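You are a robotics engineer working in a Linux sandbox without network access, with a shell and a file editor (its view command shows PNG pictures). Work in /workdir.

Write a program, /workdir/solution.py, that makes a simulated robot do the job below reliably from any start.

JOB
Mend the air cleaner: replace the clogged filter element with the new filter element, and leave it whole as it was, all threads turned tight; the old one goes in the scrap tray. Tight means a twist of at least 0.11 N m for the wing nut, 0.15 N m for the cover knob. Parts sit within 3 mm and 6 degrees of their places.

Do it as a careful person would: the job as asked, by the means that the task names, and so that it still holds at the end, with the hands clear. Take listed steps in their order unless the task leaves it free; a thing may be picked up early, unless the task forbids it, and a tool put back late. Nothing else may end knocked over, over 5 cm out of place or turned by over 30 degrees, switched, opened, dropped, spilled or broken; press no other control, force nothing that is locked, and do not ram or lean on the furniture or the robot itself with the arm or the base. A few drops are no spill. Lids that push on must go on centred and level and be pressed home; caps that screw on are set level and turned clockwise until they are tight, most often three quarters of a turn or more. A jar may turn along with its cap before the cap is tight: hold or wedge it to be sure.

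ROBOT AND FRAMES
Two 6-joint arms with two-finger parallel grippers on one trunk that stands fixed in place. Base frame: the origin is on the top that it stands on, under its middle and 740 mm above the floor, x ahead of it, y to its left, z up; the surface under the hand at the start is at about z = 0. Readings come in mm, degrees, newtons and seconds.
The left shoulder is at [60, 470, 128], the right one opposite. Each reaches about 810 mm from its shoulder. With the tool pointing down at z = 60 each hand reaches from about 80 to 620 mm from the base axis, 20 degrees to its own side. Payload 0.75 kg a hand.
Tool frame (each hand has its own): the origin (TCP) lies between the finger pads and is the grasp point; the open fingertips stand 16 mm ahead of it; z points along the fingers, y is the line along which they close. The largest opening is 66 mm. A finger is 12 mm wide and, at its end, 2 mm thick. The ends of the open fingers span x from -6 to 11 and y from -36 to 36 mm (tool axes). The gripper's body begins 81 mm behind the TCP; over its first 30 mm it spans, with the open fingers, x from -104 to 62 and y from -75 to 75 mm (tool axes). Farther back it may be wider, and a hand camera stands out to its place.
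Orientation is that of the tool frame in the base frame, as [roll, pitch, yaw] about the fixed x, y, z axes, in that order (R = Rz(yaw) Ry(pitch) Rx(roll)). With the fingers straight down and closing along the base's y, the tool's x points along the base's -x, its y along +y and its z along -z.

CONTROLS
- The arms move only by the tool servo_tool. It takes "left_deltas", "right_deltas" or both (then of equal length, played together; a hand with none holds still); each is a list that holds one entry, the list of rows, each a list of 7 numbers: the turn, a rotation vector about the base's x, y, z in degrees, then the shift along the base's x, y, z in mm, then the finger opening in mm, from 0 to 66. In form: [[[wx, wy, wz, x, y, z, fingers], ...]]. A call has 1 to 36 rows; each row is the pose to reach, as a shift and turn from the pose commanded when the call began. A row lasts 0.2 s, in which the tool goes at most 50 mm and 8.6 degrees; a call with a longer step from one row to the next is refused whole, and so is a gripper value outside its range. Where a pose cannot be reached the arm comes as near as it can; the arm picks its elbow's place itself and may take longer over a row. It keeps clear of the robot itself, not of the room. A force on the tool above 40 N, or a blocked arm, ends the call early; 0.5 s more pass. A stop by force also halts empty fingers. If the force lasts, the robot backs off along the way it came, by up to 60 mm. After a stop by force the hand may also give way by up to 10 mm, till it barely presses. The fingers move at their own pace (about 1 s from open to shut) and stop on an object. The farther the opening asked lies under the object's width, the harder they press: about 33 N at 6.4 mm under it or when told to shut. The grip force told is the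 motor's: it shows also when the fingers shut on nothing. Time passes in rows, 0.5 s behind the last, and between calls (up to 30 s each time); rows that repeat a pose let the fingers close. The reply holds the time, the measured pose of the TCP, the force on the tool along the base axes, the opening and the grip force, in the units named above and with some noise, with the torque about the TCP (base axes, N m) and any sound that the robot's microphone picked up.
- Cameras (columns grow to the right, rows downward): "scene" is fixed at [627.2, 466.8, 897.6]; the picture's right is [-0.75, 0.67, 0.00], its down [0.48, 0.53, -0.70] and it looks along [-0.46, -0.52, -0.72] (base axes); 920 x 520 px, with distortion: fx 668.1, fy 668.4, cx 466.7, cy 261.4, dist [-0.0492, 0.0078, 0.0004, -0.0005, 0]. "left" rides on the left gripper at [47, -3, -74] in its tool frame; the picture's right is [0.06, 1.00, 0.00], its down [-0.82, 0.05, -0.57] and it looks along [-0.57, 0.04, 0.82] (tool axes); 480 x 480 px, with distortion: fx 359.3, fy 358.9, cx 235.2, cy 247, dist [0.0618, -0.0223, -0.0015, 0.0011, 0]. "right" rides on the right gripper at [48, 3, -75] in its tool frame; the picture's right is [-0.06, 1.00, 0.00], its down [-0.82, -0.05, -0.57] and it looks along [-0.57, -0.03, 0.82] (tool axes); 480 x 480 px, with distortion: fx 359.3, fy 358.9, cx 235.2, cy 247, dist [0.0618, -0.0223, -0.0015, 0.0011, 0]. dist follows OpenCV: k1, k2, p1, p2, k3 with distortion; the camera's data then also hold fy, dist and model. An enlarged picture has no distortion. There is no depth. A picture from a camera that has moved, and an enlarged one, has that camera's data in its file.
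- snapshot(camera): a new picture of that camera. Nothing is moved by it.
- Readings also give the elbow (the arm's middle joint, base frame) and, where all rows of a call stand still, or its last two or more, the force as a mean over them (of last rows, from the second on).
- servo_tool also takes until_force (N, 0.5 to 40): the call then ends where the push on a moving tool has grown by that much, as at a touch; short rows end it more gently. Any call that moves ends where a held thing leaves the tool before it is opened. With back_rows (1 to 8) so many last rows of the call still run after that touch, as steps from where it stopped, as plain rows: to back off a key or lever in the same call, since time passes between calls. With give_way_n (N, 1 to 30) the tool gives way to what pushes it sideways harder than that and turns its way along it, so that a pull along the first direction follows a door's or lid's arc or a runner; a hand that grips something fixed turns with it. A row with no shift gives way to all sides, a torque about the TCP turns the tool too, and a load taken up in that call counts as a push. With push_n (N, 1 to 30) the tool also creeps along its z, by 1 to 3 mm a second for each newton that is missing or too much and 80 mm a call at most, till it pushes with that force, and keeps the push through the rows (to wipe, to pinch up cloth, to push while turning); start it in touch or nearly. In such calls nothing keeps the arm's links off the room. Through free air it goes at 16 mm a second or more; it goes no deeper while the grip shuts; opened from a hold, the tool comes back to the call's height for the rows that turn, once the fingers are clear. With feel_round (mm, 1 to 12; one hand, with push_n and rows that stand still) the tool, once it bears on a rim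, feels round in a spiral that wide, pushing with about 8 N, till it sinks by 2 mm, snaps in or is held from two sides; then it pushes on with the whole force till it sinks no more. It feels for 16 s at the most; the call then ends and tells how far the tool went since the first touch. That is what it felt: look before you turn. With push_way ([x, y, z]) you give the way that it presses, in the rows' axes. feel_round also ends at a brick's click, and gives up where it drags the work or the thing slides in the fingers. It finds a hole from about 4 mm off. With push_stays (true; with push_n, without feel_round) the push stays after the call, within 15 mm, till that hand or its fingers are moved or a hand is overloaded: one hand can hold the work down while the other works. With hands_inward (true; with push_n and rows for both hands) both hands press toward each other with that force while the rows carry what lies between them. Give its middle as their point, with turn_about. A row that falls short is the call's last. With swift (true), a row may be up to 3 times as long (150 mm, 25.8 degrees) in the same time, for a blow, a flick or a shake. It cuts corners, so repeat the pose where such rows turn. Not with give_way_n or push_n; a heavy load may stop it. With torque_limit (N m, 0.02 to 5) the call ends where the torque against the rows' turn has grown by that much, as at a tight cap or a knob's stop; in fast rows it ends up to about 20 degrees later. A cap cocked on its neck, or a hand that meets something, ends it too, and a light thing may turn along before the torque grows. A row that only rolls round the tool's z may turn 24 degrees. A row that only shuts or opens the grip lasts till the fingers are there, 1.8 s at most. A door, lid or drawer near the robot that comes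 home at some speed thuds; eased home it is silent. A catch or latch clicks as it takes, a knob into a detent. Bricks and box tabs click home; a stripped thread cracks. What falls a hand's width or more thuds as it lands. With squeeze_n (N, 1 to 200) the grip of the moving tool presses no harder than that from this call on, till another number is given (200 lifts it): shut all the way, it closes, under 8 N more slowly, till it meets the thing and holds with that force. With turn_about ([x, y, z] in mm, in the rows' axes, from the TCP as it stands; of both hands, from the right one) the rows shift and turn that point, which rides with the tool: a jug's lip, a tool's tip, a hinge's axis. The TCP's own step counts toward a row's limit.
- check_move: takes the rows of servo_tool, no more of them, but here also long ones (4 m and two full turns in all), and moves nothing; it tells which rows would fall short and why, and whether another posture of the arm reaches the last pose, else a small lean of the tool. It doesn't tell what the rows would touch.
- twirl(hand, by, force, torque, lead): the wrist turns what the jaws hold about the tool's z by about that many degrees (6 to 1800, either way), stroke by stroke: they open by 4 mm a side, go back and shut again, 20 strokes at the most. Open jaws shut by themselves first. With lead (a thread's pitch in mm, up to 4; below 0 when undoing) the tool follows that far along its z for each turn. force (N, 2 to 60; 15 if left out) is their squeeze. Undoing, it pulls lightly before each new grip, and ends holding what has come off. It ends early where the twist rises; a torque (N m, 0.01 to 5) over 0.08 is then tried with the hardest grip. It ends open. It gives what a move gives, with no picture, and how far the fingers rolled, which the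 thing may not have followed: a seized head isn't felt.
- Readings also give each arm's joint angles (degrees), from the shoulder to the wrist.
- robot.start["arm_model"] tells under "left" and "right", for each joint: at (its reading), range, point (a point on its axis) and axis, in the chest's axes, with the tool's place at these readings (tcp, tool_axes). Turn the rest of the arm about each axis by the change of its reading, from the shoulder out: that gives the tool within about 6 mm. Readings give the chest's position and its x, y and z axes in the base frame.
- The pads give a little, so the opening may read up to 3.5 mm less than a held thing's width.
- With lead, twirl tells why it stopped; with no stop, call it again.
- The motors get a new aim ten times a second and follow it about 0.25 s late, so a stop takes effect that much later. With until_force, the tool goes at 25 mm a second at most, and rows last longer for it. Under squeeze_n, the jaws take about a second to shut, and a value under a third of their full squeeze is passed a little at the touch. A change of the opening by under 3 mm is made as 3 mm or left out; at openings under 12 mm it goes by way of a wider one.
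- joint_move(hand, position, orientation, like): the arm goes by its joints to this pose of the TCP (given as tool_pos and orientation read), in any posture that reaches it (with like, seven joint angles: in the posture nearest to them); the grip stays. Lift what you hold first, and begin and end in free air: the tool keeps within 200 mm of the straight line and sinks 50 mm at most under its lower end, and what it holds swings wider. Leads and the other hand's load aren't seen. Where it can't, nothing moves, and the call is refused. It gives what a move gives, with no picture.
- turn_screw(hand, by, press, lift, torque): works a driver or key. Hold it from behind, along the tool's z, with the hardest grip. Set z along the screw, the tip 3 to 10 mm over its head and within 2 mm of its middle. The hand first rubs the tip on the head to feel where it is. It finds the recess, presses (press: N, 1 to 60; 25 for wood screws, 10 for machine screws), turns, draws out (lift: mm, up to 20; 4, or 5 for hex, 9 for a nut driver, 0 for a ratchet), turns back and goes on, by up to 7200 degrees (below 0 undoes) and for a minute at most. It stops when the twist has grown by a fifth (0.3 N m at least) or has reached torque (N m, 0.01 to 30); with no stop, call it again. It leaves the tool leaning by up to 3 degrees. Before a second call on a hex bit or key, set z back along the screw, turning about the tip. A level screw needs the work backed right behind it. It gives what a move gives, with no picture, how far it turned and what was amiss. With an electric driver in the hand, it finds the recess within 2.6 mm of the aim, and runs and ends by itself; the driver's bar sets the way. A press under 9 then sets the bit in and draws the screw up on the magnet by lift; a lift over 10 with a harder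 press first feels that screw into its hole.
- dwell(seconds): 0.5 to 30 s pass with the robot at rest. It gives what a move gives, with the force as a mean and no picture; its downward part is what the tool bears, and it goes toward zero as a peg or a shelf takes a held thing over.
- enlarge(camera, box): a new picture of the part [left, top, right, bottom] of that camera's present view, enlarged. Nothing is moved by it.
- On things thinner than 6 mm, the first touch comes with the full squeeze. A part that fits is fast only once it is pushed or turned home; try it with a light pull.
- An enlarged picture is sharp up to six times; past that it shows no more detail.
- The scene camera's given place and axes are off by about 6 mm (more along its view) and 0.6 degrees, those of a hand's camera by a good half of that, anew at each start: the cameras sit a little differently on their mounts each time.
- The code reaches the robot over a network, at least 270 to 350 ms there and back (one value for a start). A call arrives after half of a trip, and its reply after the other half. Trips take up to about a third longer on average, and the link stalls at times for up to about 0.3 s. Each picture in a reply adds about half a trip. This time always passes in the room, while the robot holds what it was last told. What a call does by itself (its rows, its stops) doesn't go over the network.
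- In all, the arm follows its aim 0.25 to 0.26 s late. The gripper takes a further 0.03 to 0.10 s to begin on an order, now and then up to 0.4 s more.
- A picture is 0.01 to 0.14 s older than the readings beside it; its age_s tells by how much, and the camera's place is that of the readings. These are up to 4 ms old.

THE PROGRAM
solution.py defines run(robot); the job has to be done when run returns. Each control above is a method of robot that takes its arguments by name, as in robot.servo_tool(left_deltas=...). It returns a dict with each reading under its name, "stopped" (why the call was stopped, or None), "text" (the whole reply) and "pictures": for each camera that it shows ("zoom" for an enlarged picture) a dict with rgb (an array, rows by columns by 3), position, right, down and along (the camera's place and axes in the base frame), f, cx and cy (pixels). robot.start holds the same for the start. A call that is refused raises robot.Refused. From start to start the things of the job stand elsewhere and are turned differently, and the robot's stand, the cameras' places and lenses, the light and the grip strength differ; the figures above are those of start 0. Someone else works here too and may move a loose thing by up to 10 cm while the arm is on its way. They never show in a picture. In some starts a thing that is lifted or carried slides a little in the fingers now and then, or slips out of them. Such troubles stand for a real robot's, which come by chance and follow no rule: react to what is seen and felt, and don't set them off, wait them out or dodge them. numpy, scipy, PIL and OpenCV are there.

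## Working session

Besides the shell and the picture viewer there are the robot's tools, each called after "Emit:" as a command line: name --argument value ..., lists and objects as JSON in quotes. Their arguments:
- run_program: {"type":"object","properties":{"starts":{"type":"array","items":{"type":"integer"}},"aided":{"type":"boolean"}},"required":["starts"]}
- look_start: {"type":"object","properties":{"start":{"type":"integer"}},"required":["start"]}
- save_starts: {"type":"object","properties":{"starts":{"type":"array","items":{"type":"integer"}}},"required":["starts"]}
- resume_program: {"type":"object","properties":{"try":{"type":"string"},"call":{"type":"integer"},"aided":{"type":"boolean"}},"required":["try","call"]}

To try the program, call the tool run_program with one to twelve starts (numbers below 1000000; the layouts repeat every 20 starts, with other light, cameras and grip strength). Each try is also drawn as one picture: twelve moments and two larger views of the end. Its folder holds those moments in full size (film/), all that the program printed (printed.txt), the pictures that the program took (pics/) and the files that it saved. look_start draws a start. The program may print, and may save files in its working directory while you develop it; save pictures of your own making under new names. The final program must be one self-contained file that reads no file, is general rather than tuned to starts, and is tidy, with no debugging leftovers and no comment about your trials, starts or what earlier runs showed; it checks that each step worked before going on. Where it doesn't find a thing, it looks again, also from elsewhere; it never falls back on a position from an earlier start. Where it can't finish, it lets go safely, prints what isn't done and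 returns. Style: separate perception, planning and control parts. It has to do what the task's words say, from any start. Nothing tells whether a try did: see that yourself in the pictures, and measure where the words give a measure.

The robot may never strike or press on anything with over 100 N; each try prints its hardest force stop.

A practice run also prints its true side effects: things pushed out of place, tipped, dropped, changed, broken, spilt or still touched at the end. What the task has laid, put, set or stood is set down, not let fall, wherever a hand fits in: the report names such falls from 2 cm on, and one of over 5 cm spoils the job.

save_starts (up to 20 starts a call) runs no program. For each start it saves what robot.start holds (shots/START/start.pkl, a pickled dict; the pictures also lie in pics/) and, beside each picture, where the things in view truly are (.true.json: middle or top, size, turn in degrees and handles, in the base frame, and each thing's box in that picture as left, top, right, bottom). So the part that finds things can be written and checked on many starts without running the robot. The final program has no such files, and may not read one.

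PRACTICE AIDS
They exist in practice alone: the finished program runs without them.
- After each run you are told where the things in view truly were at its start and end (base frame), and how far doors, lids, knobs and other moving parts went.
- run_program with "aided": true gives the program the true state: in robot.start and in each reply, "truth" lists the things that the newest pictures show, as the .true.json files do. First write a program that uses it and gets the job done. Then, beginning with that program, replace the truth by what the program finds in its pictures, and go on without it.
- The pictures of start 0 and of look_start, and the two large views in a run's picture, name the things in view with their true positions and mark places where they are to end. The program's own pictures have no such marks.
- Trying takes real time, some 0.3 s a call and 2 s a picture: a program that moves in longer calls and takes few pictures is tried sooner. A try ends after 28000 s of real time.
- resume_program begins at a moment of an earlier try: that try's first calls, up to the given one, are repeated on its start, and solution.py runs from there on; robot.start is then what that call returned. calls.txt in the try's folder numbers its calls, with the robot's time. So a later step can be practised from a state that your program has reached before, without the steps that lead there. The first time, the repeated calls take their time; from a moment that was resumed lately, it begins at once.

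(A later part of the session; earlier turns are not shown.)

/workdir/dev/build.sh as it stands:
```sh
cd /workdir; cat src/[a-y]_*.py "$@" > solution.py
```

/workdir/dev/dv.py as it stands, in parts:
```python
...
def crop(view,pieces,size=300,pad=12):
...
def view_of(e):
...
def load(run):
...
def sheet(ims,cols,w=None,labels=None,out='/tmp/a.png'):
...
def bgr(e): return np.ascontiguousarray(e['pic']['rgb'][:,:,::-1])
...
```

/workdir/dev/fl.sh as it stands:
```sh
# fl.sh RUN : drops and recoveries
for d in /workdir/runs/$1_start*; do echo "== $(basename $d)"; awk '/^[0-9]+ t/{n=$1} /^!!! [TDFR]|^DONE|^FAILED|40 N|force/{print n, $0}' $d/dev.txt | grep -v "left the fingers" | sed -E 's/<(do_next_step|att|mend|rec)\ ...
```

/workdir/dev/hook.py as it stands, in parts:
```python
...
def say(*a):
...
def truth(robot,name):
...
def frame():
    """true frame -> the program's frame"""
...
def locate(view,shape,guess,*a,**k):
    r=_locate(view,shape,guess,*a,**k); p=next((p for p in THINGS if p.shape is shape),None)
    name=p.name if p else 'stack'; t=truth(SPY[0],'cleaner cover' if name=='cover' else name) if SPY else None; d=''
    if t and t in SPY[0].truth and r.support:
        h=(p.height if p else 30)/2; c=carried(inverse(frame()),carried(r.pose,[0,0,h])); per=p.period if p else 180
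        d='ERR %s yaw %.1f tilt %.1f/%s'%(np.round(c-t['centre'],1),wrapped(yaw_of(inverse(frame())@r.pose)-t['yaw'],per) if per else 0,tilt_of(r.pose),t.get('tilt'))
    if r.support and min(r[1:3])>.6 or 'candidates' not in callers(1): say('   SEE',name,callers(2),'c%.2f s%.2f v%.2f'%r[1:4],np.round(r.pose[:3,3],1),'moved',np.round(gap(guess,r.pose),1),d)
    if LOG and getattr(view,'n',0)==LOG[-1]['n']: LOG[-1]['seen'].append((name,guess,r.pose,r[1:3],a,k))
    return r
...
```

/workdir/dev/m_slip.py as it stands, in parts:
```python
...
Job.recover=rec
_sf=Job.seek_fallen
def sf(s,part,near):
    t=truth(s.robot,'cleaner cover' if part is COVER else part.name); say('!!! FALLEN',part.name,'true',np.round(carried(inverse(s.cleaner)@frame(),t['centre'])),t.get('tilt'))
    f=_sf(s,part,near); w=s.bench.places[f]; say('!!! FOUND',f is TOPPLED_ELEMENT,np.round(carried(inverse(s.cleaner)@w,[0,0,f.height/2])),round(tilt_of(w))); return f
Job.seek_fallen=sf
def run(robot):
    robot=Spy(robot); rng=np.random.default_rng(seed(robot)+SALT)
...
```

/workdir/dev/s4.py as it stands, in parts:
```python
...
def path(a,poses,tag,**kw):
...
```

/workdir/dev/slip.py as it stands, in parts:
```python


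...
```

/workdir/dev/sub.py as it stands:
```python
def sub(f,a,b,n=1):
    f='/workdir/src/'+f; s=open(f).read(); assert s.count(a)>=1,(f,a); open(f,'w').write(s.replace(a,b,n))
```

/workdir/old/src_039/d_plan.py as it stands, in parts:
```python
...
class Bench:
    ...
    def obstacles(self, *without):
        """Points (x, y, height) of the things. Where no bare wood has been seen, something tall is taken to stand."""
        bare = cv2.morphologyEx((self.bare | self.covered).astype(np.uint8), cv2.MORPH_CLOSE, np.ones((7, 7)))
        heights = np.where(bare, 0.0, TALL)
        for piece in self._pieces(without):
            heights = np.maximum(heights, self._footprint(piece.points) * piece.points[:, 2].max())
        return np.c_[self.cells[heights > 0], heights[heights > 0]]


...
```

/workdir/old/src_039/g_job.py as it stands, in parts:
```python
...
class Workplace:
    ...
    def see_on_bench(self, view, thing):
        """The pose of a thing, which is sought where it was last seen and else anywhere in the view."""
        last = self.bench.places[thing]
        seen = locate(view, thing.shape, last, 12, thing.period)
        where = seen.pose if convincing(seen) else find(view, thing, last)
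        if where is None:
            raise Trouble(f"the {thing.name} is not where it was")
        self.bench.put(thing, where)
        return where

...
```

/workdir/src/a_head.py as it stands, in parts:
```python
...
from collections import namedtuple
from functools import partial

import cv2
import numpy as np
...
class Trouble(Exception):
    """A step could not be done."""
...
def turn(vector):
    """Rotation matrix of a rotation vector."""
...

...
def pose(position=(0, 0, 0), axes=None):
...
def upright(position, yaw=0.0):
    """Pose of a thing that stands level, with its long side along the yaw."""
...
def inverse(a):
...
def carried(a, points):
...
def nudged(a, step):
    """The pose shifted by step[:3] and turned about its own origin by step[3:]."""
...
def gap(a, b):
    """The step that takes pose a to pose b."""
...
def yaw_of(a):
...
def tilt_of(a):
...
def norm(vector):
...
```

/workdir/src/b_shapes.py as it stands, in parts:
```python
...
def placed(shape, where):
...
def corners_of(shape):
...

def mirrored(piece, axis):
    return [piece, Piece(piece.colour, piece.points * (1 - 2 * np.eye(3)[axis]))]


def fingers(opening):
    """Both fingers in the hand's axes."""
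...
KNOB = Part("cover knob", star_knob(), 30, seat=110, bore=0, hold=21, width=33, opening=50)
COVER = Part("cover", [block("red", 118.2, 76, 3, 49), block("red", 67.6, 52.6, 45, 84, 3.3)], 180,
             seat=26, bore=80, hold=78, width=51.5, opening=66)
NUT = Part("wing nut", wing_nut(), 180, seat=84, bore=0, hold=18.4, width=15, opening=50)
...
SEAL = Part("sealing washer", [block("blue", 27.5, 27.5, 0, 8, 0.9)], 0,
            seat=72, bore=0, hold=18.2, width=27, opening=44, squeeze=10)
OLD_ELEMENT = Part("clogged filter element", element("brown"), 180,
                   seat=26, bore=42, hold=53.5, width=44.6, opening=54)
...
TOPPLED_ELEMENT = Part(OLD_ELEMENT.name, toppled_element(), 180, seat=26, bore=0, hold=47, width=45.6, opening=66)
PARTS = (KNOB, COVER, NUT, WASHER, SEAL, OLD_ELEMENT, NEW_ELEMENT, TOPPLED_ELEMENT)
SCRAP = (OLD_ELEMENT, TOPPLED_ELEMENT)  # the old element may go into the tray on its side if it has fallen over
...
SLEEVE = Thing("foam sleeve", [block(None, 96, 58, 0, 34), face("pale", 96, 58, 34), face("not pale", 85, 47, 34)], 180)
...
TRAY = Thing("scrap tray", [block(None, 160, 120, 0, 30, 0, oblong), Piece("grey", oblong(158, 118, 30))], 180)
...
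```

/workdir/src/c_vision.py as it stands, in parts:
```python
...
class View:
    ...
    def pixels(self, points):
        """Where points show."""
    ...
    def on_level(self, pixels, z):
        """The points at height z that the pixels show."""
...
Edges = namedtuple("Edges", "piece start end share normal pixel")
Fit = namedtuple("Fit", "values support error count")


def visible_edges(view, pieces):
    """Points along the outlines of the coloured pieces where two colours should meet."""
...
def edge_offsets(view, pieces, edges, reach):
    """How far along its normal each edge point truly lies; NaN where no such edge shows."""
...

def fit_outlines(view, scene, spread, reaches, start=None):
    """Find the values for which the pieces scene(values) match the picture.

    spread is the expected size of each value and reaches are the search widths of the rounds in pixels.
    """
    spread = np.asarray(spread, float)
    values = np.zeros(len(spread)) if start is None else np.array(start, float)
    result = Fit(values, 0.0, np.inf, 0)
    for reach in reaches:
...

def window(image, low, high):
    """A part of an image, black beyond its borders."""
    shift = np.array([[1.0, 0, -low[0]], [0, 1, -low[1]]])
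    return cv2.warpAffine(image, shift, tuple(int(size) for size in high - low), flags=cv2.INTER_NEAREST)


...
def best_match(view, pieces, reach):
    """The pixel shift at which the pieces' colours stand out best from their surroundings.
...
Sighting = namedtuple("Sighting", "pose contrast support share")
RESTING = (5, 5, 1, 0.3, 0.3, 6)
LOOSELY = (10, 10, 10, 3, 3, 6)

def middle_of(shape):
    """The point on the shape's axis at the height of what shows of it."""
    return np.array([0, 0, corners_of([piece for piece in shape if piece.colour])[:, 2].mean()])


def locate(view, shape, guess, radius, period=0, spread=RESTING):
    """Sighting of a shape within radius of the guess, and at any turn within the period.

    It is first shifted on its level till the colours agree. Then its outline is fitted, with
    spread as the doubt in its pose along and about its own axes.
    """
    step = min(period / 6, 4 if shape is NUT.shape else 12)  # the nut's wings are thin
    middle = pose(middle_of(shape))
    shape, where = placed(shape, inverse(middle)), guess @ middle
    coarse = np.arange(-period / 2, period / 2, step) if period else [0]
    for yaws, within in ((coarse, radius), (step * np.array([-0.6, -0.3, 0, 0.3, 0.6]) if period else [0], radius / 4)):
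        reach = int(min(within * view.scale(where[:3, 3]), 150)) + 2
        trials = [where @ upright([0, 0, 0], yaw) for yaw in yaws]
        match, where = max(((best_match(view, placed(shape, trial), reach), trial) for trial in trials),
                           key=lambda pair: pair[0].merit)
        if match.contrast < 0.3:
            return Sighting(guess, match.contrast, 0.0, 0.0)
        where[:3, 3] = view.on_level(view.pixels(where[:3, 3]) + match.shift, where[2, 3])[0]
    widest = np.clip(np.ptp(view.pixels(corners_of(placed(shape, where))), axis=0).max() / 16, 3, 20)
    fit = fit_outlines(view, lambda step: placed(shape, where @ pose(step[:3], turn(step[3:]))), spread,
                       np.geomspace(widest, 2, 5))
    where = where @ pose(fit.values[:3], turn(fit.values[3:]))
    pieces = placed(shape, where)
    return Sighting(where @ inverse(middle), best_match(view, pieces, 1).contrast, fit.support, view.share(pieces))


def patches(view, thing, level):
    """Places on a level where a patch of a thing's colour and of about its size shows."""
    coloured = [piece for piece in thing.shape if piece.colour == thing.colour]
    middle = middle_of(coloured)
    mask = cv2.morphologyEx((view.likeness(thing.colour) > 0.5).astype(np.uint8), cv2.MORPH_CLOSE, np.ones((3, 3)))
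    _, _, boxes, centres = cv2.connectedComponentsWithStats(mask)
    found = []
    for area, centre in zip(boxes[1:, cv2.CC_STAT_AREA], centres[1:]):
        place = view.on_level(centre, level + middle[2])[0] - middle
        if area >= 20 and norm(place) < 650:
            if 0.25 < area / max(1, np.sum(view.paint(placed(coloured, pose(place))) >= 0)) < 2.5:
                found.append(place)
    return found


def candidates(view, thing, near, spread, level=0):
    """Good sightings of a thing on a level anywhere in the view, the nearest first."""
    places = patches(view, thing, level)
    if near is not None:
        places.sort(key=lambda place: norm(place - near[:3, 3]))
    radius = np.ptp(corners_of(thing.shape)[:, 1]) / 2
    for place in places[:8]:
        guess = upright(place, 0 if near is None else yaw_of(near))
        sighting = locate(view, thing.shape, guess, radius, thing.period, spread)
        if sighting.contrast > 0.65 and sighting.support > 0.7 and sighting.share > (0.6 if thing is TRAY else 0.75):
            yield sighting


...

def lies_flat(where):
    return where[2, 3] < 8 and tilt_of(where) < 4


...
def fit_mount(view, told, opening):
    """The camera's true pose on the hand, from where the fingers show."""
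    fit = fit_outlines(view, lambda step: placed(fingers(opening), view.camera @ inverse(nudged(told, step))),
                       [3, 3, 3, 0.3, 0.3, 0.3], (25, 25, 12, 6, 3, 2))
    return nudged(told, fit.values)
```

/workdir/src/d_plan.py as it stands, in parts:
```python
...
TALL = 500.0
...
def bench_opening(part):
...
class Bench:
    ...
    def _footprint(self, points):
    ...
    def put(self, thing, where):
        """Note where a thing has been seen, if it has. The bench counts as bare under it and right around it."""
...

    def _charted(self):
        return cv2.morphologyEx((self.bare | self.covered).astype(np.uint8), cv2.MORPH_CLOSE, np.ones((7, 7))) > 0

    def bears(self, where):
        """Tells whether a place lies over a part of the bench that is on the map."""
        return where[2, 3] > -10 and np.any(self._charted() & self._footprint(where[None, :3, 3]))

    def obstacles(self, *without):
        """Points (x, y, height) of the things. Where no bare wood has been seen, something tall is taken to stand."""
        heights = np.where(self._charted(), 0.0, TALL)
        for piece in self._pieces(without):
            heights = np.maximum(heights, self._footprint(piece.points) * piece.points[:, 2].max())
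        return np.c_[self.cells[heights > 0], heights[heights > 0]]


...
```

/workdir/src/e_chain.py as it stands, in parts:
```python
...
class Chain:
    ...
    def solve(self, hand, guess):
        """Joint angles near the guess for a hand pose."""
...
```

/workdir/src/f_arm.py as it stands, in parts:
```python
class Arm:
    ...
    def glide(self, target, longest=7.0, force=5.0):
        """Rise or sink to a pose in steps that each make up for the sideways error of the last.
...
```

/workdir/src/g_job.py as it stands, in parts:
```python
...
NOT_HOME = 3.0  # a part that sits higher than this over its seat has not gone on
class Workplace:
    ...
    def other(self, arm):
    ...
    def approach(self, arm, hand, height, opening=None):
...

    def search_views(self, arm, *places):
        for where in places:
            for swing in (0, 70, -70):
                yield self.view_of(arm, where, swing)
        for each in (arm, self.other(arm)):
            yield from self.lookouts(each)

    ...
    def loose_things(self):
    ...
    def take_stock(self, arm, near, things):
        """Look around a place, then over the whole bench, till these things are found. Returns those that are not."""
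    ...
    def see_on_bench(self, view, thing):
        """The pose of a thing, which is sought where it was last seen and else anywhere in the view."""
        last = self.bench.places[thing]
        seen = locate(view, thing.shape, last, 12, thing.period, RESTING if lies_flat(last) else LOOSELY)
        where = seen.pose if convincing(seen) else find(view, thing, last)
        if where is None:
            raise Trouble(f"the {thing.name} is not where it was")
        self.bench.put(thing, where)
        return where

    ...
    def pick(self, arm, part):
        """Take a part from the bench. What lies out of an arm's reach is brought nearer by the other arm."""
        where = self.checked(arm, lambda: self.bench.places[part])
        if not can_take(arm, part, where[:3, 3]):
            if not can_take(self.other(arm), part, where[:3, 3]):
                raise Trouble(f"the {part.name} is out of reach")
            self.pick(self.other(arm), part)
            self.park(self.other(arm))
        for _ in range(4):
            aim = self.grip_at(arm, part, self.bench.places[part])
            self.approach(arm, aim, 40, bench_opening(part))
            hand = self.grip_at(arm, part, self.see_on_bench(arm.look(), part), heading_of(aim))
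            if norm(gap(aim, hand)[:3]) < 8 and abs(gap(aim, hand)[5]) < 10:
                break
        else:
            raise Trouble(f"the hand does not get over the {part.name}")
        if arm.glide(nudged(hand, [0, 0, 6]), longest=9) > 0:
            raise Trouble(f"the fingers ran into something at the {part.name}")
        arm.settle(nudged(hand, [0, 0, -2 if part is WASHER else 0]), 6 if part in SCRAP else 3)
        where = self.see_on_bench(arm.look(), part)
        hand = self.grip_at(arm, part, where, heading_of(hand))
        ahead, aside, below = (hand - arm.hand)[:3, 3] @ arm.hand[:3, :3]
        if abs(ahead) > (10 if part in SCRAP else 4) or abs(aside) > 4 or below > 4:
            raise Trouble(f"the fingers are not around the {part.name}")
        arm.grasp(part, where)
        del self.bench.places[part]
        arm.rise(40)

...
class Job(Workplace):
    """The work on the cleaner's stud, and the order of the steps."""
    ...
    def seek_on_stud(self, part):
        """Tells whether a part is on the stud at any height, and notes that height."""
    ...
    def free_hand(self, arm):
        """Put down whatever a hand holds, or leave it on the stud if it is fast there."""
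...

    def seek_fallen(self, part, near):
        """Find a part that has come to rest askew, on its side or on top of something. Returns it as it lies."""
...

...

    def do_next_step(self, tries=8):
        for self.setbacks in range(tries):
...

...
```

Emit:
run_program --starts '[0,4,6,11,13,18]' --aided true

```text
start 0: the program ran to its end; ended at 479 s after 328 calls; force stops 0; side effects: none; picture: runs/042_start0/film.png
truly, at the start (base frame, mm): new filter element middle [122.0, -273.0, 23.0], turned 36.0 degrees; air cleaner cover middle [170.0, -70.0, 68.0], turned 90.0 degrees; cover knob middle [170.0, -70.0, 121.0], turned 90.0 degrees; scrap top [50.0, 200.0, 4.0], turned 90.0 degrees
truly, at the end (base frame, mm): new filter element middle [122.0, -273.0, 23.0], turned 36.0 degrees; air cleaner cover middle [170.0, -70.0, 77.0], turned 84.0 degrees; cover knob middle [290.0, -135.0, 11.0], turned -113.0 degrees; scrap top [50.0, 200.0, 4.0], turned 90.0 degrees; scrap tray middle [50.0, 200.0, 15.0], turned 90.0 degrees

start 4: the program ran to its end; ended at 1328 s after 878 calls; force stops 0; side effects: none; picture: runs/042_start4/film.png
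truly, at the start (base frame, mm): new filter element middle [121.0, 232.0, 23.0], turned 24.0 degrees; air cleaner cover middle [180.0, 20.0, 68.0], turned -90.0 degrees; cover knob middle [180.0, 20.0, 121.0], turned -90.0 degrees; scrap top [300.0, -250.0, 4.0], turned -90.0 degrees; scrap tray middle [300.0, -250.0, 15.0], turned -90.0 degrees; leaflet middle [571.0, -17.0, 133.0], turned -96.0 degrees
truly, at the end (base frame, mm): new filter element middle [121.0, 232.0, 23.0], turned 24.0 degrees; foam sleeve middle [186.0, 18.0, 43.0], turned -95.0 degrees; sealing washer middle [1.0, 283.0, 4.0], turned 163.0 degrees; wide washer middle [269.0, 318.0, 2.0], turned -47.0 degrees; air cleaner cover middle [343.0, 158.0, 42.0], turned -90.0 degrees; wing nut middle [225.0, 247.0, 9.0], turned -111.0 degrees; cover knob middle [214.0, 178.0, 11.0], turned 111.0 degrees; clogged filter element middle [299.0, -249.0, 27.0], turned -90.0 degrees; scrap top [300.0, -250.0, 4.0], turned -90.0 degrees; scrap tray middle [300.0, -250.0, 15.0], turned -90.0 degrees

start 6: the program ran to its end; ended at 1243 s after 824 calls; force stops 0; side effects: none; picture: runs/042_start6/film.png
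truly, at the start (base frame, mm): new filter element middle [338.0, 220.0, 23.0], turned 36.0 degrees; air cleaner cover middle [230.0, 70.0, 68.0], turned -90.0 degrees; cover knob middle [230.0, 70.0, 121.0], turned -90.0 degrees; scrap top [350.0, -200.0, 4.0], turned -90.0 degrees; scrap tray middle [350.0, -200.0, 15.0], turned -90.0 degrees; leaflet middle [522.0, 189.0, 133.0], turned -90.0 degrees
truly, at the end (base frame, mm): new filter element middle [338.0, 220.0, 23.0], turned 36.0 degrees; foam sleeve middle [230.0, 70.0, 43.0], turned -90.0 degrees; sealing washer middle [239.0, 312.0, 4.0], turned -47.0 degrees; wide washer middle [199.0, 328.0, 2.0], turned -61.0 degrees; air cleaner cover middle [70.0, 174.0, 42.0], turned -90.0 degrees; wing nut middle [173.0, 259.0, 9.0], turned -90.0 degrees; cover knob middle [233.0, 229.0, 11.0], turned 94.0 degrees; clogged filter element middle [232.0, 69.0, 96.0], turned -91.0 degrees; scrap top [350.0, -200.0, 4.0], turned -90.0 degrees; scrap tray middle [350.0, -200.0, 15.0], turned -90.0 degrees; leaflet middle [522.0, 189.0, 133.0], turned -90.0 degrees

start 11: the program ran to its end; ended at 1314 s after 890 calls; force stops 0; side effects: none; picture: runs/042_start11/film.png
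truly, at the start (base frame, mm): new filter element middle [64.0, -262.0, 23.0], turned 171.0 degrees; air cleaner cover middle [220.0, -20.0, 68.0], turned 90.0 degrees; cover knob middle [220.0, -20.0, 121.0], turned 90.0 degrees; scrap top [100.0, 250.0, 4.0], turned 90.0 degrees; scrap tray middle [100.0, 250.0, 15.0], turned 90.0 degrees
truly, at the end (base frame, mm):

start 13: the program ran to its end; ended at 905 s after 529 calls; force stops 0; side effects: none; picture: runs/042_start13/film.png
truly, at the start (base frame, mm): new filter element middle [251.0, 271.0, 23.0], turned -35.0 degrees; air cleaner cover middle [130.0, -30.0, 68.0], turned -90.0 degrees; cover knob middle [130.0, -30.0, 121.0], turned -90.0 degrees; scrap top [250.0, -300.0, 4.0], turned -90.0 degrees; leaflet middle [461.0, -89.0, 133.0], turned -79.0 degrees; scrap tray middle [250.0, -300.0, 15.0], turned -90.0 degrees
truly, at the end (base frame, mm): new filter element middle [251.0, 271.0, 23.0], turned -35.0 degrees; foam sleeve middle [128.0, -30.0, 43.0], turned -90.0 degrees; air cleaner cover middle [154.0, -47.0, 88.0], turned -91.0 degrees; cover knob middle [138.0, 130.0, 11.0], turned 113.0 degrees; clogged filter element middle [129.0, -30.0, 49.0], turned -90.0 degrees; scrap top [250.0, -300.0, 4.0], turned -90.0 degrees; scrap tray middle [250.0, -300.0, 15.0], turned -90.0 degrees; leaflet middle [461.0, -89.0, 133.0], turned -79.0 degrees

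start 18: the program ran to its end; ended at 1314 s after 863 calls; force stops 0; side effects: none; picture: runs/042_start18/film.png
truly, at the start (base frame, mm): new filter element middle [328.0, 159.0, 23.0], turned 93.0 degrees; air cleaner cover middle [180.0, 120.0, 68.0], turned -90.0 degrees; cover knob middle [180.0, 120.0, 121.0], turned -90.0 degrees; scrap top [300.0, -150.0, 4.0], turned -90.0 degrees; scrap tray middle [300.0, -150.0, 15.0], turned -90.0 degrees; leaflet middle [551.0, 183.0, 133.0], turned -90.0 degrees
truly, at the end (base frame, mm): new filter element middle [328.0, 159.0, 23.0], turned 93.0 degrees; foam sleeve middle [180.0, 121.0, 43.0], turned -90.0 degrees; sealing washer middle [312.0, 113.0, 14.0], turned -50.0 degrees; air cleaner cover middle [22.0, 169.0, 42.0], turned -90.0 degrees; cover knob middle [178.0, 279.0, 11.0], turned 100.0 degrees; clogged filter element middle [301.0, -150.0, 27.0], turned -90.0 degrees; scrap top [300.0, -150.0, 4.0], turned -90.0 degrees; scrap tray middle [300.0, -150.0, 15.0], turned -90.0 degrees; leaflet middle [551.0, 183.0, 133.0], turned -90.0 degrees
```

```bash
cd /workdir; sh dev/fl.sh 042
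```

```text
== 042_start0
247 RECOVERED? cover False true [ 0. -0. 68.] 0
282 DROPPED (8.0, 16.0)
287 RECOVERED? cover False true [ 0. -0. 77.] 6
304 see_on_stud<grasp_on_stud<remove the cover is not in its place
307 RECOVERED? cover False true [ 0. -0. 77.] 6
324 see_on_stud<grasp_on_stud<remove the cover is not in its place
324 FAILED the cover is not in its place
== 042_start11
243 DROPPED (13.0, -7.0)
248 RECOVERED? cover False true [ 2. -3. 76.] 11
263 grasp_on_stud<remove the fingers ran into something at the cover
307 FALLEN cover true [ 5. -3. 76.] 14
311 FOUND False [ 5. -3. 77.] 13
354 RECOVERED? cover True true [139. 159. 42.] 0
588 DROPPED (-16.0, -9.0)
607 RECOVERED? wide washer True true [ 226. -129. 207.] 0
633 DROPPED (19.0, 25.0)
671 RECOVERED? sealing washer True true [211. -69. 4.] 180
705 DROPPED 2
753 FALLEN clogged filter element true [ 0. 1. 49.] 0
766 FOUND True [-42. 176. 26.] 2
840 RECOVERED? clogged filter element False true [-18. 117. 23.] 90
886 DONE 1309.7
== 042_start13
233 DROPPED (14.0, 7.0)
281 FALLEN cover true [16. 24. 88.] 39
331 seek_fallen<sf<recover the cover is nowhere to be seen
331 RECOVERED? cover False true [16. 24. 88.] 39
379 FALLEN cover true [17. 24. 88.] 39
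428 seek_fallen<sf<recover the cover is nowhere to be seen
428 RECOVERED? cover False true [17. 24. 88.] 39
476 FALLEN cover true [17. 24. 88.] 39
525 seek_fallen<sf<recover the cover is nowhere to be seen
525 RECOVERED? cover False true [17. 24. 88.] 39
525 FAILED the cover is nowhere to be seen
== 042_start18
252 DROPPED (2.0, -4.0)
257 RECOVERED? cover False true [-1. 2. 77.] 7
538 DROPPED (5.0, -22.0)
563 RECOVERED? wide washer True true [-177. 119. 2.] 180
590 DROPPED (1.0, -8.0)
612 RECOVERED? sealing washer True true [ 7. 132. 14.] 69
647 DROPPED (6.0, 0.0)
695 FALLEN clogged filter element true [ 0. 1. 98.] 17
705 FOUND False [ -8. 12. 110.] 2
730 pick<recover the fingers are not around the clogged filter element
730 RECOVERED? clogged filter element True true [ 0. 1. 98.] 17
770 FALLEN clogged filter element true [ 0. 1. 98.] 17
780 FOUND False [ -4. 7. 103.] 8
817 RECOVERED? clogged filter element True true [183. -5. 23.] 0
859 DONE 1309.6
== 042_start4
240 DROPPED (15.0, -8.0)
248 RECOVERED? cover False true [-1. 2. 72.] 5
543 DROPPED (19.0, -22.0)
565 RECOVERED? wide washer True true [-298. 89. 2.] 0
590 DROPPED (-9.0, 12.0)
618 RECOVERED? sealing washer True true [-263. -179. 4.] 180
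654 DROPPED (-25.0, 13.0)
702 FALLEN clogged filter element true [ -57. -111. 23.] 90
715 FOUND False [-70. -97. 66.] 1
740 see_on_bench<pick<recover the clogged filter element is not where it was
740 RECOVERED? clogged filter element True true [ -57. -111. 23.] 90
780 FALLEN clogged filter element true [ -57. -111. 23.] 90
793 FOUND True [ -58. -110. 28.] 1
833 RECOVERED? clogged filter element False true [ 22. 123. 23.] 90
874 DONE 1324.2
== 042_start6
239 DROPPED (8.0, -1.0)
244 RECOVERED? cover False true [-1. -1. 77.] 10
261 see_on_stud<grasp_on_stud<remove the cover is not in its place
264 RECOVERED? cover False true [-1. -1. 77.] 10
533 DROPPED 2
558 RECOVERED? wide washer True true [-258. -31. 2.] 0
584 DROPPED (7.0, -25.0)
609 RECOVERED? sealing washer True true [-242. 9. 4.] 0
647 DROPPED (8.0, -5.0)
695 FALLEN clogged filter element true [ 1. 2. 96.] 26
699 FOUND False [11. 8. 80.] 17
708 see_on_bench<pick<recover the clogged filter element is not where it was
708 RECOVERED? clogged filter element True true [ 1. 2. 96.] 26
748 FALLEN clogged filter element true [ 1. 2. 96.] 26
752 FOUND False [12. 9. 78.] 16
761 see_on_bench<pick<recover the clogged filter element is not where it was
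761 RECOVERED? clogged filter element True true [ 1. 2. 96.] 26
801 FALLEN clogged filter element true [ 1. 2. 96.] 26
811 FOUND False [ -9. 15. 107.] 3
820 see_on_bench<pick<recover the clogged filter element is not where it was
820 RECOVERED? clogged filter element True true [ 1. 2. 96.] 26
820 FAILED the clogged filter element is not where it was
```

```bash
cd /workdir; python - <<'E'
import sys; sys.path.insert(0,'dev')
from sub import sub
s=open('src/c_vision.py').read()
a=s.index('def fit_outlines'); b=s.index('def window(')
s=s[:a]+'''def outline_offsets(view, scene, values, reach):
    """How far off the outline of scene(values) is at points along it, and how each value moves it there."""
    pieces = scene(values)
    edges = visible_edges(view, pieces)
    if len(edges.piece) < 12:
        return np.zeros(0), np.zeros((0, len(values)))
    first = np.cumsum([0] + [len(piece.points) for piece in pieces])[edges.piece]

    def outward(trial):
        corners = view.pixels(corners_of(scene(trial)))
        share = edges.share[:, None]
        pixel = corners[first + edges.start] * (1 - share) + corners[first + edges.end] * share
        return np.sum((pixel - edges.pixel) * edges.normal, axis=1)

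    slopes = np.array([outward(values + 0.05 * step) / 0.05 for step in np.eye(len(values))]).T
    return edge_offsets(view, pieces, edges, reach), slopes


def fit_outlines(views, scene, spread, reaches):
    """The values for which the pieces scene(values) match the pictures, and the share of the outline that agrees.

    spread is the expected size of each value and reaches are the search widths of the rounds in pixels.
    """
    spread, values, support = np.asarray(spread, float), np.zeros(len(spread)), 0.0
    for reach in reaches:
        offsets, slopes = map(np.concatenate, zip(*(outline_offsets(view, scene, values, reach) for view in views)))
        seen = np.isfinite(offsets)
        if seen.sum() < 10:
            return values, 0.0
        offsets, slopes = offsets[seen], slopes[seen]
        step, misses = np.zeros(len(values)), offsets
        for scale in np.geomspace(reach, 0.25 + reach / 8, 6):
            weights = 1 / (1 + (misses / scale) ** 2) ** 2
            normal = slopes.T * weights @ slopes + np.diag(spread ** -2)
            step = np.linalg.solve(normal, slopes.T * weights @ offsets - values / spread ** 2)
            misses = offsets - slopes @ step
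        values, support = values + step, float(np.sum(np.abs(misses) < 1.5) / len(seen))
    return values, support


def fit_pose(views, shape, guess, spread, widest):
    """The pose near a guess at which a shape's outline fits the views, and the share of it that agrees.

    spread is the doubt in the guess, along and about its own axes.
    """
    def moved(step):
        middle = pose(middle_of(shape))
        return guess @ middle @ pose(step[:3], turn(step[3:])) @ inverse(middle)

    step, support = fit_outlines(views, lambda step: placed(shape, moved(step)), spread, np.geomspace(widest, 2, 5))
    return moved(step), support


'''+s[b:]
s=s.replace('''Fit = namedtuple("Fit", "values support error count")\n''','')
a=s.index('def middle_of'); b=s.index('def patches')
s=s[:a]+'''def locate(view, shape, guess, radius, period=0, spread=RESTING):
    """Sighting of a shape within radius of the guess, and at any turn within the period.

    It is first shifted on its level till the colours agree. Then its outline is fitted.
    """
    step = min(period / 6, 4 if shape is NUT.shape else 12)  # the nut's wings are thin
    where, middle = guess, middle_of(shape)
    coarse = np.arange(-period / 2, period / 2, step) if period else [0]
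    for yaws, within in ((coarse, radius), (step * np.array([-0.6, -0.3, 0, 0.3, 0.6]) if period else [0], radius / 4)):
        centre = carried(where, middle)
        reach = int(min(within * view.scale(centre), 150)) + 2
        trials = [where @ upright([0, 0, 0], yaw) for yaw in yaws]
        match, where = max(((best_match(view, placed(shape, trial), reach), trial) for trial in trials),
                           key=lambda pair: pair[0].merit)
        if match.contrast < 0.3:
            return Sighting(guess, match.contrast, 0.0, 0.0)
        where = nudged(where, view.on_level(view.pixels(centre) + match.shift, centre[2])[0] - centre)
    widest = np.clip(np.ptp(view.pixels(corners_of(placed(shape, where))), axis=0).max() / 16, 3, 20)
    where, support = fit_pose([view], shape, where, spread, widest)
    pieces = placed(shape, where)
    return Sighting(where, best_match(view, pieces, 1).contrast, support, view.share(pieces))


'''+s[b:]
a=s.index('def candidates'); b=s.index('def lies_flat')
s=s[:a]+'''def sightings(view, thing, near, spread, level=0):
    """Sightings of whatever might be a thing on a level, anywhere in the view; the nearest first."""
    places = patches(view, thing, level)
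    if near is not None:
        places.sort(key=lambda place: norm(place - near[:3, 3]))
    radius = np.ptp(corners_of(thing.shape)[:, 1]) / 2
    for place in places[:8]:
        yield locate(view, thing.shape, upright(place, 0 if near is None else yaw_of(near)), radius, thing.period, spread)


def find(view, thing, near=None, spread=RESTING):
    """The pose of a thing that stands on the bench anywhere in the view, or None."""
    for sighting in sightings(view, thing, near, spread):
        if sighting.contrast > 0.65 and sighting.support > 0.7 and sighting.share > (0.6 if thing is TRAY else 0.75):
            return sighting.pose
    return None


def find_fallen(views, part, near):
    """The pose of a part that may lean or lie on top of something, if two or more of the views agree on it."""
    best, most = None, 0.6
    for view, level in product(views, range(0, 120, 18)):
        for where, contrast, support, _ in sightings(view, part, near, LOOSELY, level):
            if contrast > 0.55:
                for widest in (20, 20, 8):
                    where, support = fit_pose(views, part.shape, where, (10,) * 6, widest)
                if support > most and sum(each.share(placed(part.shape, where)) > 0.5 for each in views) > 1:
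                    best, most = where, support
    return best


'''+s[b:]
s=s.replace('''    fit = fit_outlines(view, lambda step: placed(fingers(opening), view.camera @ inverse(nudged(told, step))),
                       [3, 3, 3, 0.3, 0.3, 0.3], (25, 25, 12, 6, 3, 2))
    return nudged(told, fit.values)''','''    step, _ = fit_outlines([view], lambda step: placed(fingers(opening), view.camera @ inverse(nudged(told, step))),
                           [3, 3, 3, 0.3, 0.3, 0.3], (25, 25, 12, 6, 3, 2))
    return nudged(told, step)''')
s=s.replace('''    def moved(step):
        middle = pose(middle_of(shape))
        return guess''','''    middle = pose(middle_of(shape))

    def moved(step):
        return guess''')
open('src/c_vision.py','w').write(s)
sub('b_shapes.py','def mirrored(','''def middle_of(shape):
    """The point on the shape's axis at the height of what shows of it."""
    return np.array([0, 0, corners_of([piece for piece in shape if piece.colour])[:, 2].mean()])


def mirrored(''')
sub('a_head.py','from functools import partial\n','from functools import partial\nfrom itertools import product\n')
E
cat > dev/t_fall.py <<'E'
import sys; sys.path.insert(0,'/workdir/dev')
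from dv import *
import time
NAME={COVER:'air cleaner cover'}
def true_of(e,part):
    t=e['T'].get(NAME.get(part,part.name)); return t and (carried(e['frame'],t['centre']),t.get('tilt'))
ims=[];lab=[]
CASES=(('042_start6',695,OLD_ELEMENT),('042_start18',695,OLD_ELEMENT),('042_start13',281,COVER),('042_start11',307,COVER),('042_start4',702,OLD_ELEMENT),('042_start4',702,TOPPLED_ELEMENT),('040_start5',205,KNOB),('040_start6',445,NUT),('040_start17',664,SEAL),('042_start18',600,SEAL),('039_start211',256,COVER))
for run,lo,part in CASES:
    L=[e for e in load(run) if e['n']>lo and 'view_of' in e['by']][:3]
    if run in('042_start6','042_start18') and part is OLD_ELEMENT: L=[e for e in load(run) if e['n']>650 and 'view_of' in e['by']][:3]
    V=[view_of(e) for e in L]; t0=time.time(); t=next((true_of(e,part) for e in L if true_of(e,part)),None)
    w=find_fallen(V,part,pose(t[0]*[1,1,0]) if t else None)
    print(run,[e['n'] for e in L],part.name,'tilt',t and t[1],'%.1fs'%(time.time()-t0),None if w is None else (np.round(carried(w,[0,0,part.height/2])-t[0],1),round(tilt_of(w)),'s%.2f'%fit_pose(V,part.shape,w,(10,)*6,3)[1]))
    for v,e in zip(V,L): ims.append(crop(v,placed(part.shape,w),200,25) if w is not None else cv2.resize(bgr(e),(200,200))); lab.append('%s %d'%(run[4:],e['n']))
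sheet(ims,6,None,lab)
E
python dev/t_fall.py
```

```text
042_start6 [660, 663, 666] clogged filter element tilt 26 4.3s (array([-0.5, -0.3, -1.1]), 25, 's0.82')
042_start18 [660, 663, 666] clogged filter element tilt 17 4.6s (array([-0.2,  0.4, -1.4]), 15, 's0.62')
042_start13 [287, 290, 293] cover tilt 39 7.4s (array([ 0.1, -0.1,  0.5]), 40, 's0.72')
042_start11 [313, 316, 548] cover tilt 14 5.0s (array([-0.5, -1.5,  1.4]), 14, 's0.71')
042_start4 [708, 711, 714] clogged filter element tilt 90 4.7s None
042_start4 [708, 711, 714] clogged filter element tilt 90 13.9s None
040_start5 [209, 212, 215] cover knob tilt 0 3.2s (array([-0. ,  0.2,  0.1]), 3, 's0.95')
040_start6 [446, 449, 452] wing nut tilt 4 10.5s (array([-0.9,  0.5, -0.1]), 4, 's0.78')
040_start17 [666, 669, 672] sealing washer tilt 0 1.0s (array([-0.3,  0.9,  0.8]), 11, 's0.93')
042_start18 [605, 608, 611] sealing washer tilt 69 0.4s None
039_start211 [258, 261, 264] cover tilt 12 7.3s (array([-0. ,  0.1,  0.1]), 12, 's0.80')
```

View /tmp/a.png

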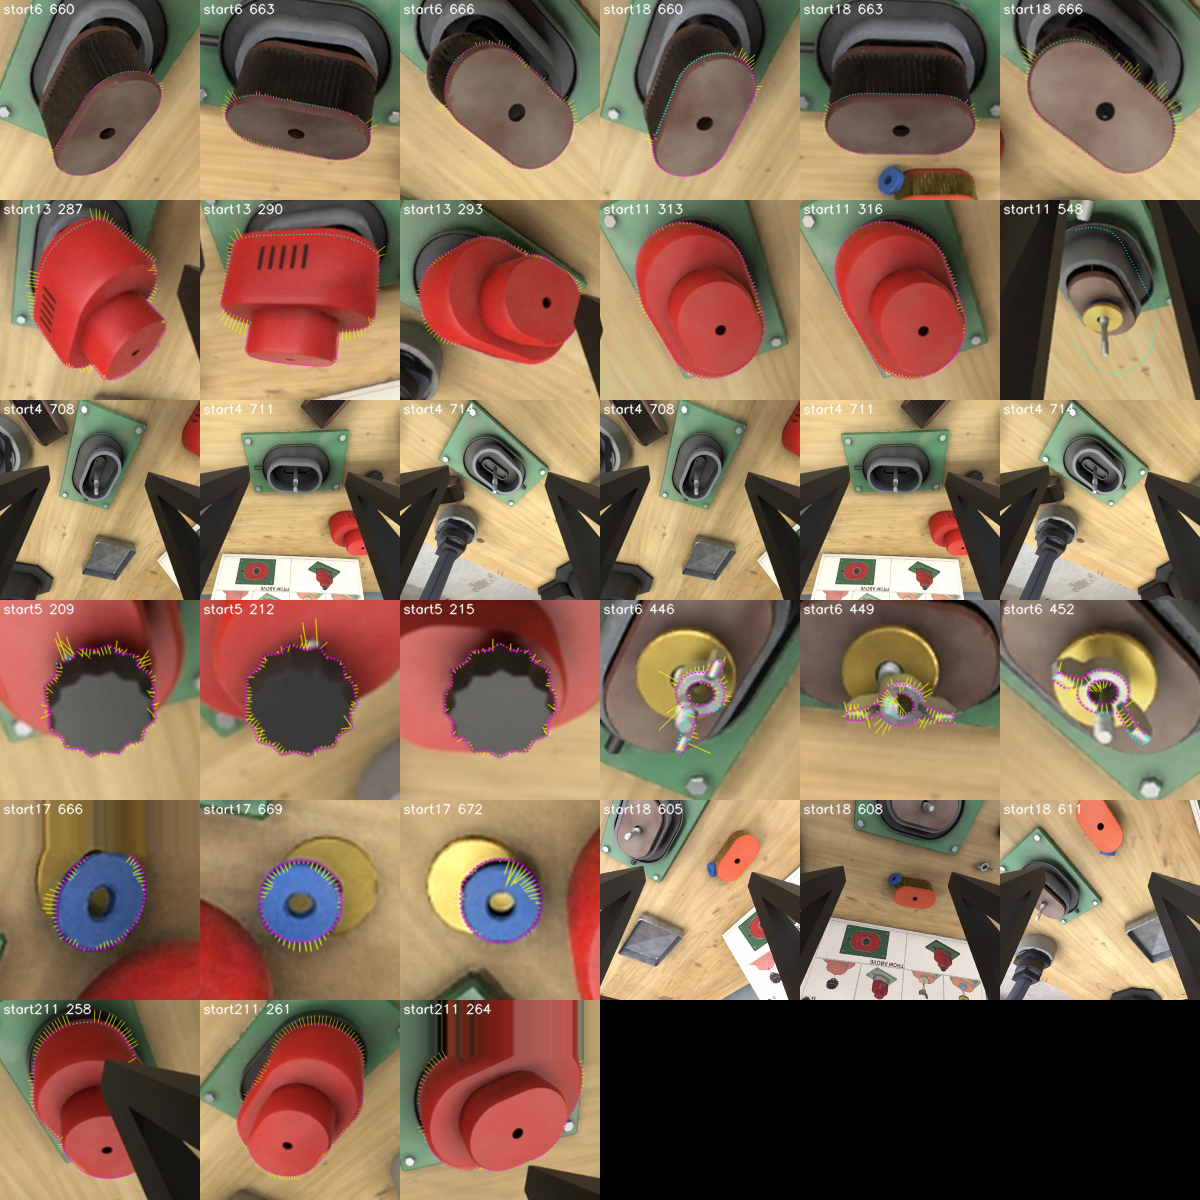

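```bash
cd /workdir; python - <<'E'
import sys; sys.path.insert(0,'dev')
from sub import sub
sub('c_vision.py','best, most = None, 0.6','best, most = None, 0.5')
sub('d_plan.py','''    def _charted(self):
        return cv2.morphologyEx((self.bare | self.covered).astype(np.uint8), cv2.MORPH_CLOSE, np.ones((7, 7))) > 0

    def bears(self, where):
        """Tells whether a place lies over a part of the bench that is on the map."""
        return where[2, 3] > -10 and np.any(self._charted() & self._footprint(where[None, :3, 3]))

''','')
sub('d_plan.py','''        heights = np.where(self._charted(), 0.0, TALL)
''','''        bare = cv2.morphologyEx((self.bare | self.covered).astype(np.uint8), cv2.MORPH_CLOSE, np.ones((7, 7)))
        heights = np.where(bare, 0.0, TALL)
''')
sub('g_job.py',''', thing.period, RESTING if lies_flat(last) else LOOSELY)''',''', thing.period)''')
sub('g_job.py','''    def search_views(self, arm, *places):
        for where in places:
            for swing in (0, 70, -70):
                yield self.view_of(arm, where, swing)
''','''    def views_around(self, arm, where):
        for swing in (0, 70, -70):
            yield self.view_of(arm, where, swing)

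    def search_views(self, arm, near):
        yield from self.views_around(arm, near)
''')
sub('g_job.py','''            self.approach(arm, aim, 40, bench_opening(part))''','''            self.approach(arm, aim @ pose([0, 0, -40]), 0, bench_opening(part))''')
sub('g_job.py','''        if arm.glide(nudged(hand, [0, 0, 6]), longest=9) > 0:''','''        if arm.glide(hand @ pose([0, 0, -6]), longest=9 if tilt_of(hand) < 15 else 4) > 0:''')
s=open('src/g_job.py').read()
a=s.index('    def seek_fallen(self'); b=s.index('    def do_next_step')
s=s[:a]+'''    def seek(self, arm, part, near):
        """Find all that lies about, and with it a part that may have fallen. Returns the part in the form that it has."""
        forms = SCRAP if part in SCRAP else (part,)
        missing = self.take_stock(arm, near, list({*forms, *self.loose_things()}))
        for form in forms:
            if form not in missing:
                return form
        for spot in (self.cleaner, near):
            views = list(self.views_around(self.arm, spot))
            for form in forms:
                where = find_fallen(views, form, spot)
                if where is not None:
                    self.bench.put(form, where)
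                    return form
        raise Trouble(f"the {part.name} is nowhere to be seen")

    def recover(self, part):
        """Free the hands, find out where the part is now, and move it to the bench if it lies awry."""
        arm = self.busy or self.arm
        near = self.bench.places.get(part, arm.hand)
        for each in (arm, self.other(arm)):
            self.free_hand(each)
        if part not in self.bench.places and self.seek_on_stud(part):
            if not part.bulky or self.raised[part] <= NOT_HOME:
                return
        form = self.seek(arm, part, near)
        if form is not part:
            self.bench.places.pop(part, None)
            self.to_do = [(verb, step, form if each is part else each) for verb, step, each in self.to_do]
        if not lies_flat(self.bench.places[form]):
            self.pick(self.arm, form)
            self.free_hand(self.arm)

'''+s[b:]
open('src/g_job.py','w').write(s)
s=open('dev/hook.py').read()
s=s.replace("'candidates' not in","'sightings' not in"); open('dev/hook.py','w').write(s)
s=open('dev/m_slip.py').read()
a=s.index('_sf=Job'); b=s.index('def run')
s=s[:a]+'''_sf=Job.seek
def sf(s,arm,part,near):
    f=_sf(s,arm,part,near); w=s.bench.places[f]; t=truth(s.robot,'cleaner cover' if part is COVER else part.name)
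    say('!!! FOUND','toppled' if f is TOPPLED_ELEMENT else '',np.round(carried(inverse(s.cleaner)@w,[0,0,f.height/2])),round(tilt_of(w)),'true',np.round(carried(inverse(s.cleaner)@frame(),t['centre'])),t.get('tilt')); return f
Job.seek=sf
'''+s[b:]
open('dev/m_slip.py','w').write(s)
E
cat > dev/t_reg.py <<'E'
from dv import *
D=[]
for run in sys.argv[1:]:
    for e in load(run):
        if not e['seen'] or e['by'].split('<')[0] not in('pick','set_down') : continue
        v=view_of(e); name,g,P,cs,a,k=e['seen'][0]
        th=next(t for t in (*PARTS,SLEEVE,TRAY) if t.name==name)
        r=locate(v,th.shape,g,*a,**k); D.append([norm(gap(P,r.pose)[:3]),norm(gap(P,r.pose)[3:]),abs(r.contrast-cs[0]),abs(r.support-cs[1])])
print(len(D),np.max(D,axis=0))
E
cd dev; python t_reg.py 039_start200 039_start201; cd ..; grep -n "def remove" -A14 src/g_job.py | head -5
```

```text
43 [0. 0. 0. 0.]
487:    def remove(self, part):
488-        if part in self.bench.places:
489-            return
490-        if part.bulky:
491-            self.checked(self.arm, partial(self.room_for, self.arm, part))
```

```bash
cd /workdir; python - <<'E'
import sys; sys.path.insert(0,'dev')
from sub import sub
sub('g_job.py','''            if form not in missing:
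                return form
''','''            if form not in missing:
                near = self.bench.places[form]
                if lies_flat(near):
                    return form
''')
sub('g_job.py','''        if not lies_flat(self.bench.places[form]):
''','''        where = self.bench.places[form]
        if norm((where - self.cleaner)[:2, 3]) < 2.5 and tilt_of(where) < 4:  # it is on the stud after all
            self.raised[form] = self.bench.places.pop(form)[2, 3] - form.seat
        elif not lies_flat(where):
''')
E
sh dev/build.sh dev/hook.py dev/slip.py dev/m_slip.py; python -c "exec(open('solution.py').read())" ; rm -f dev.txt
```

```text
(no output)
```

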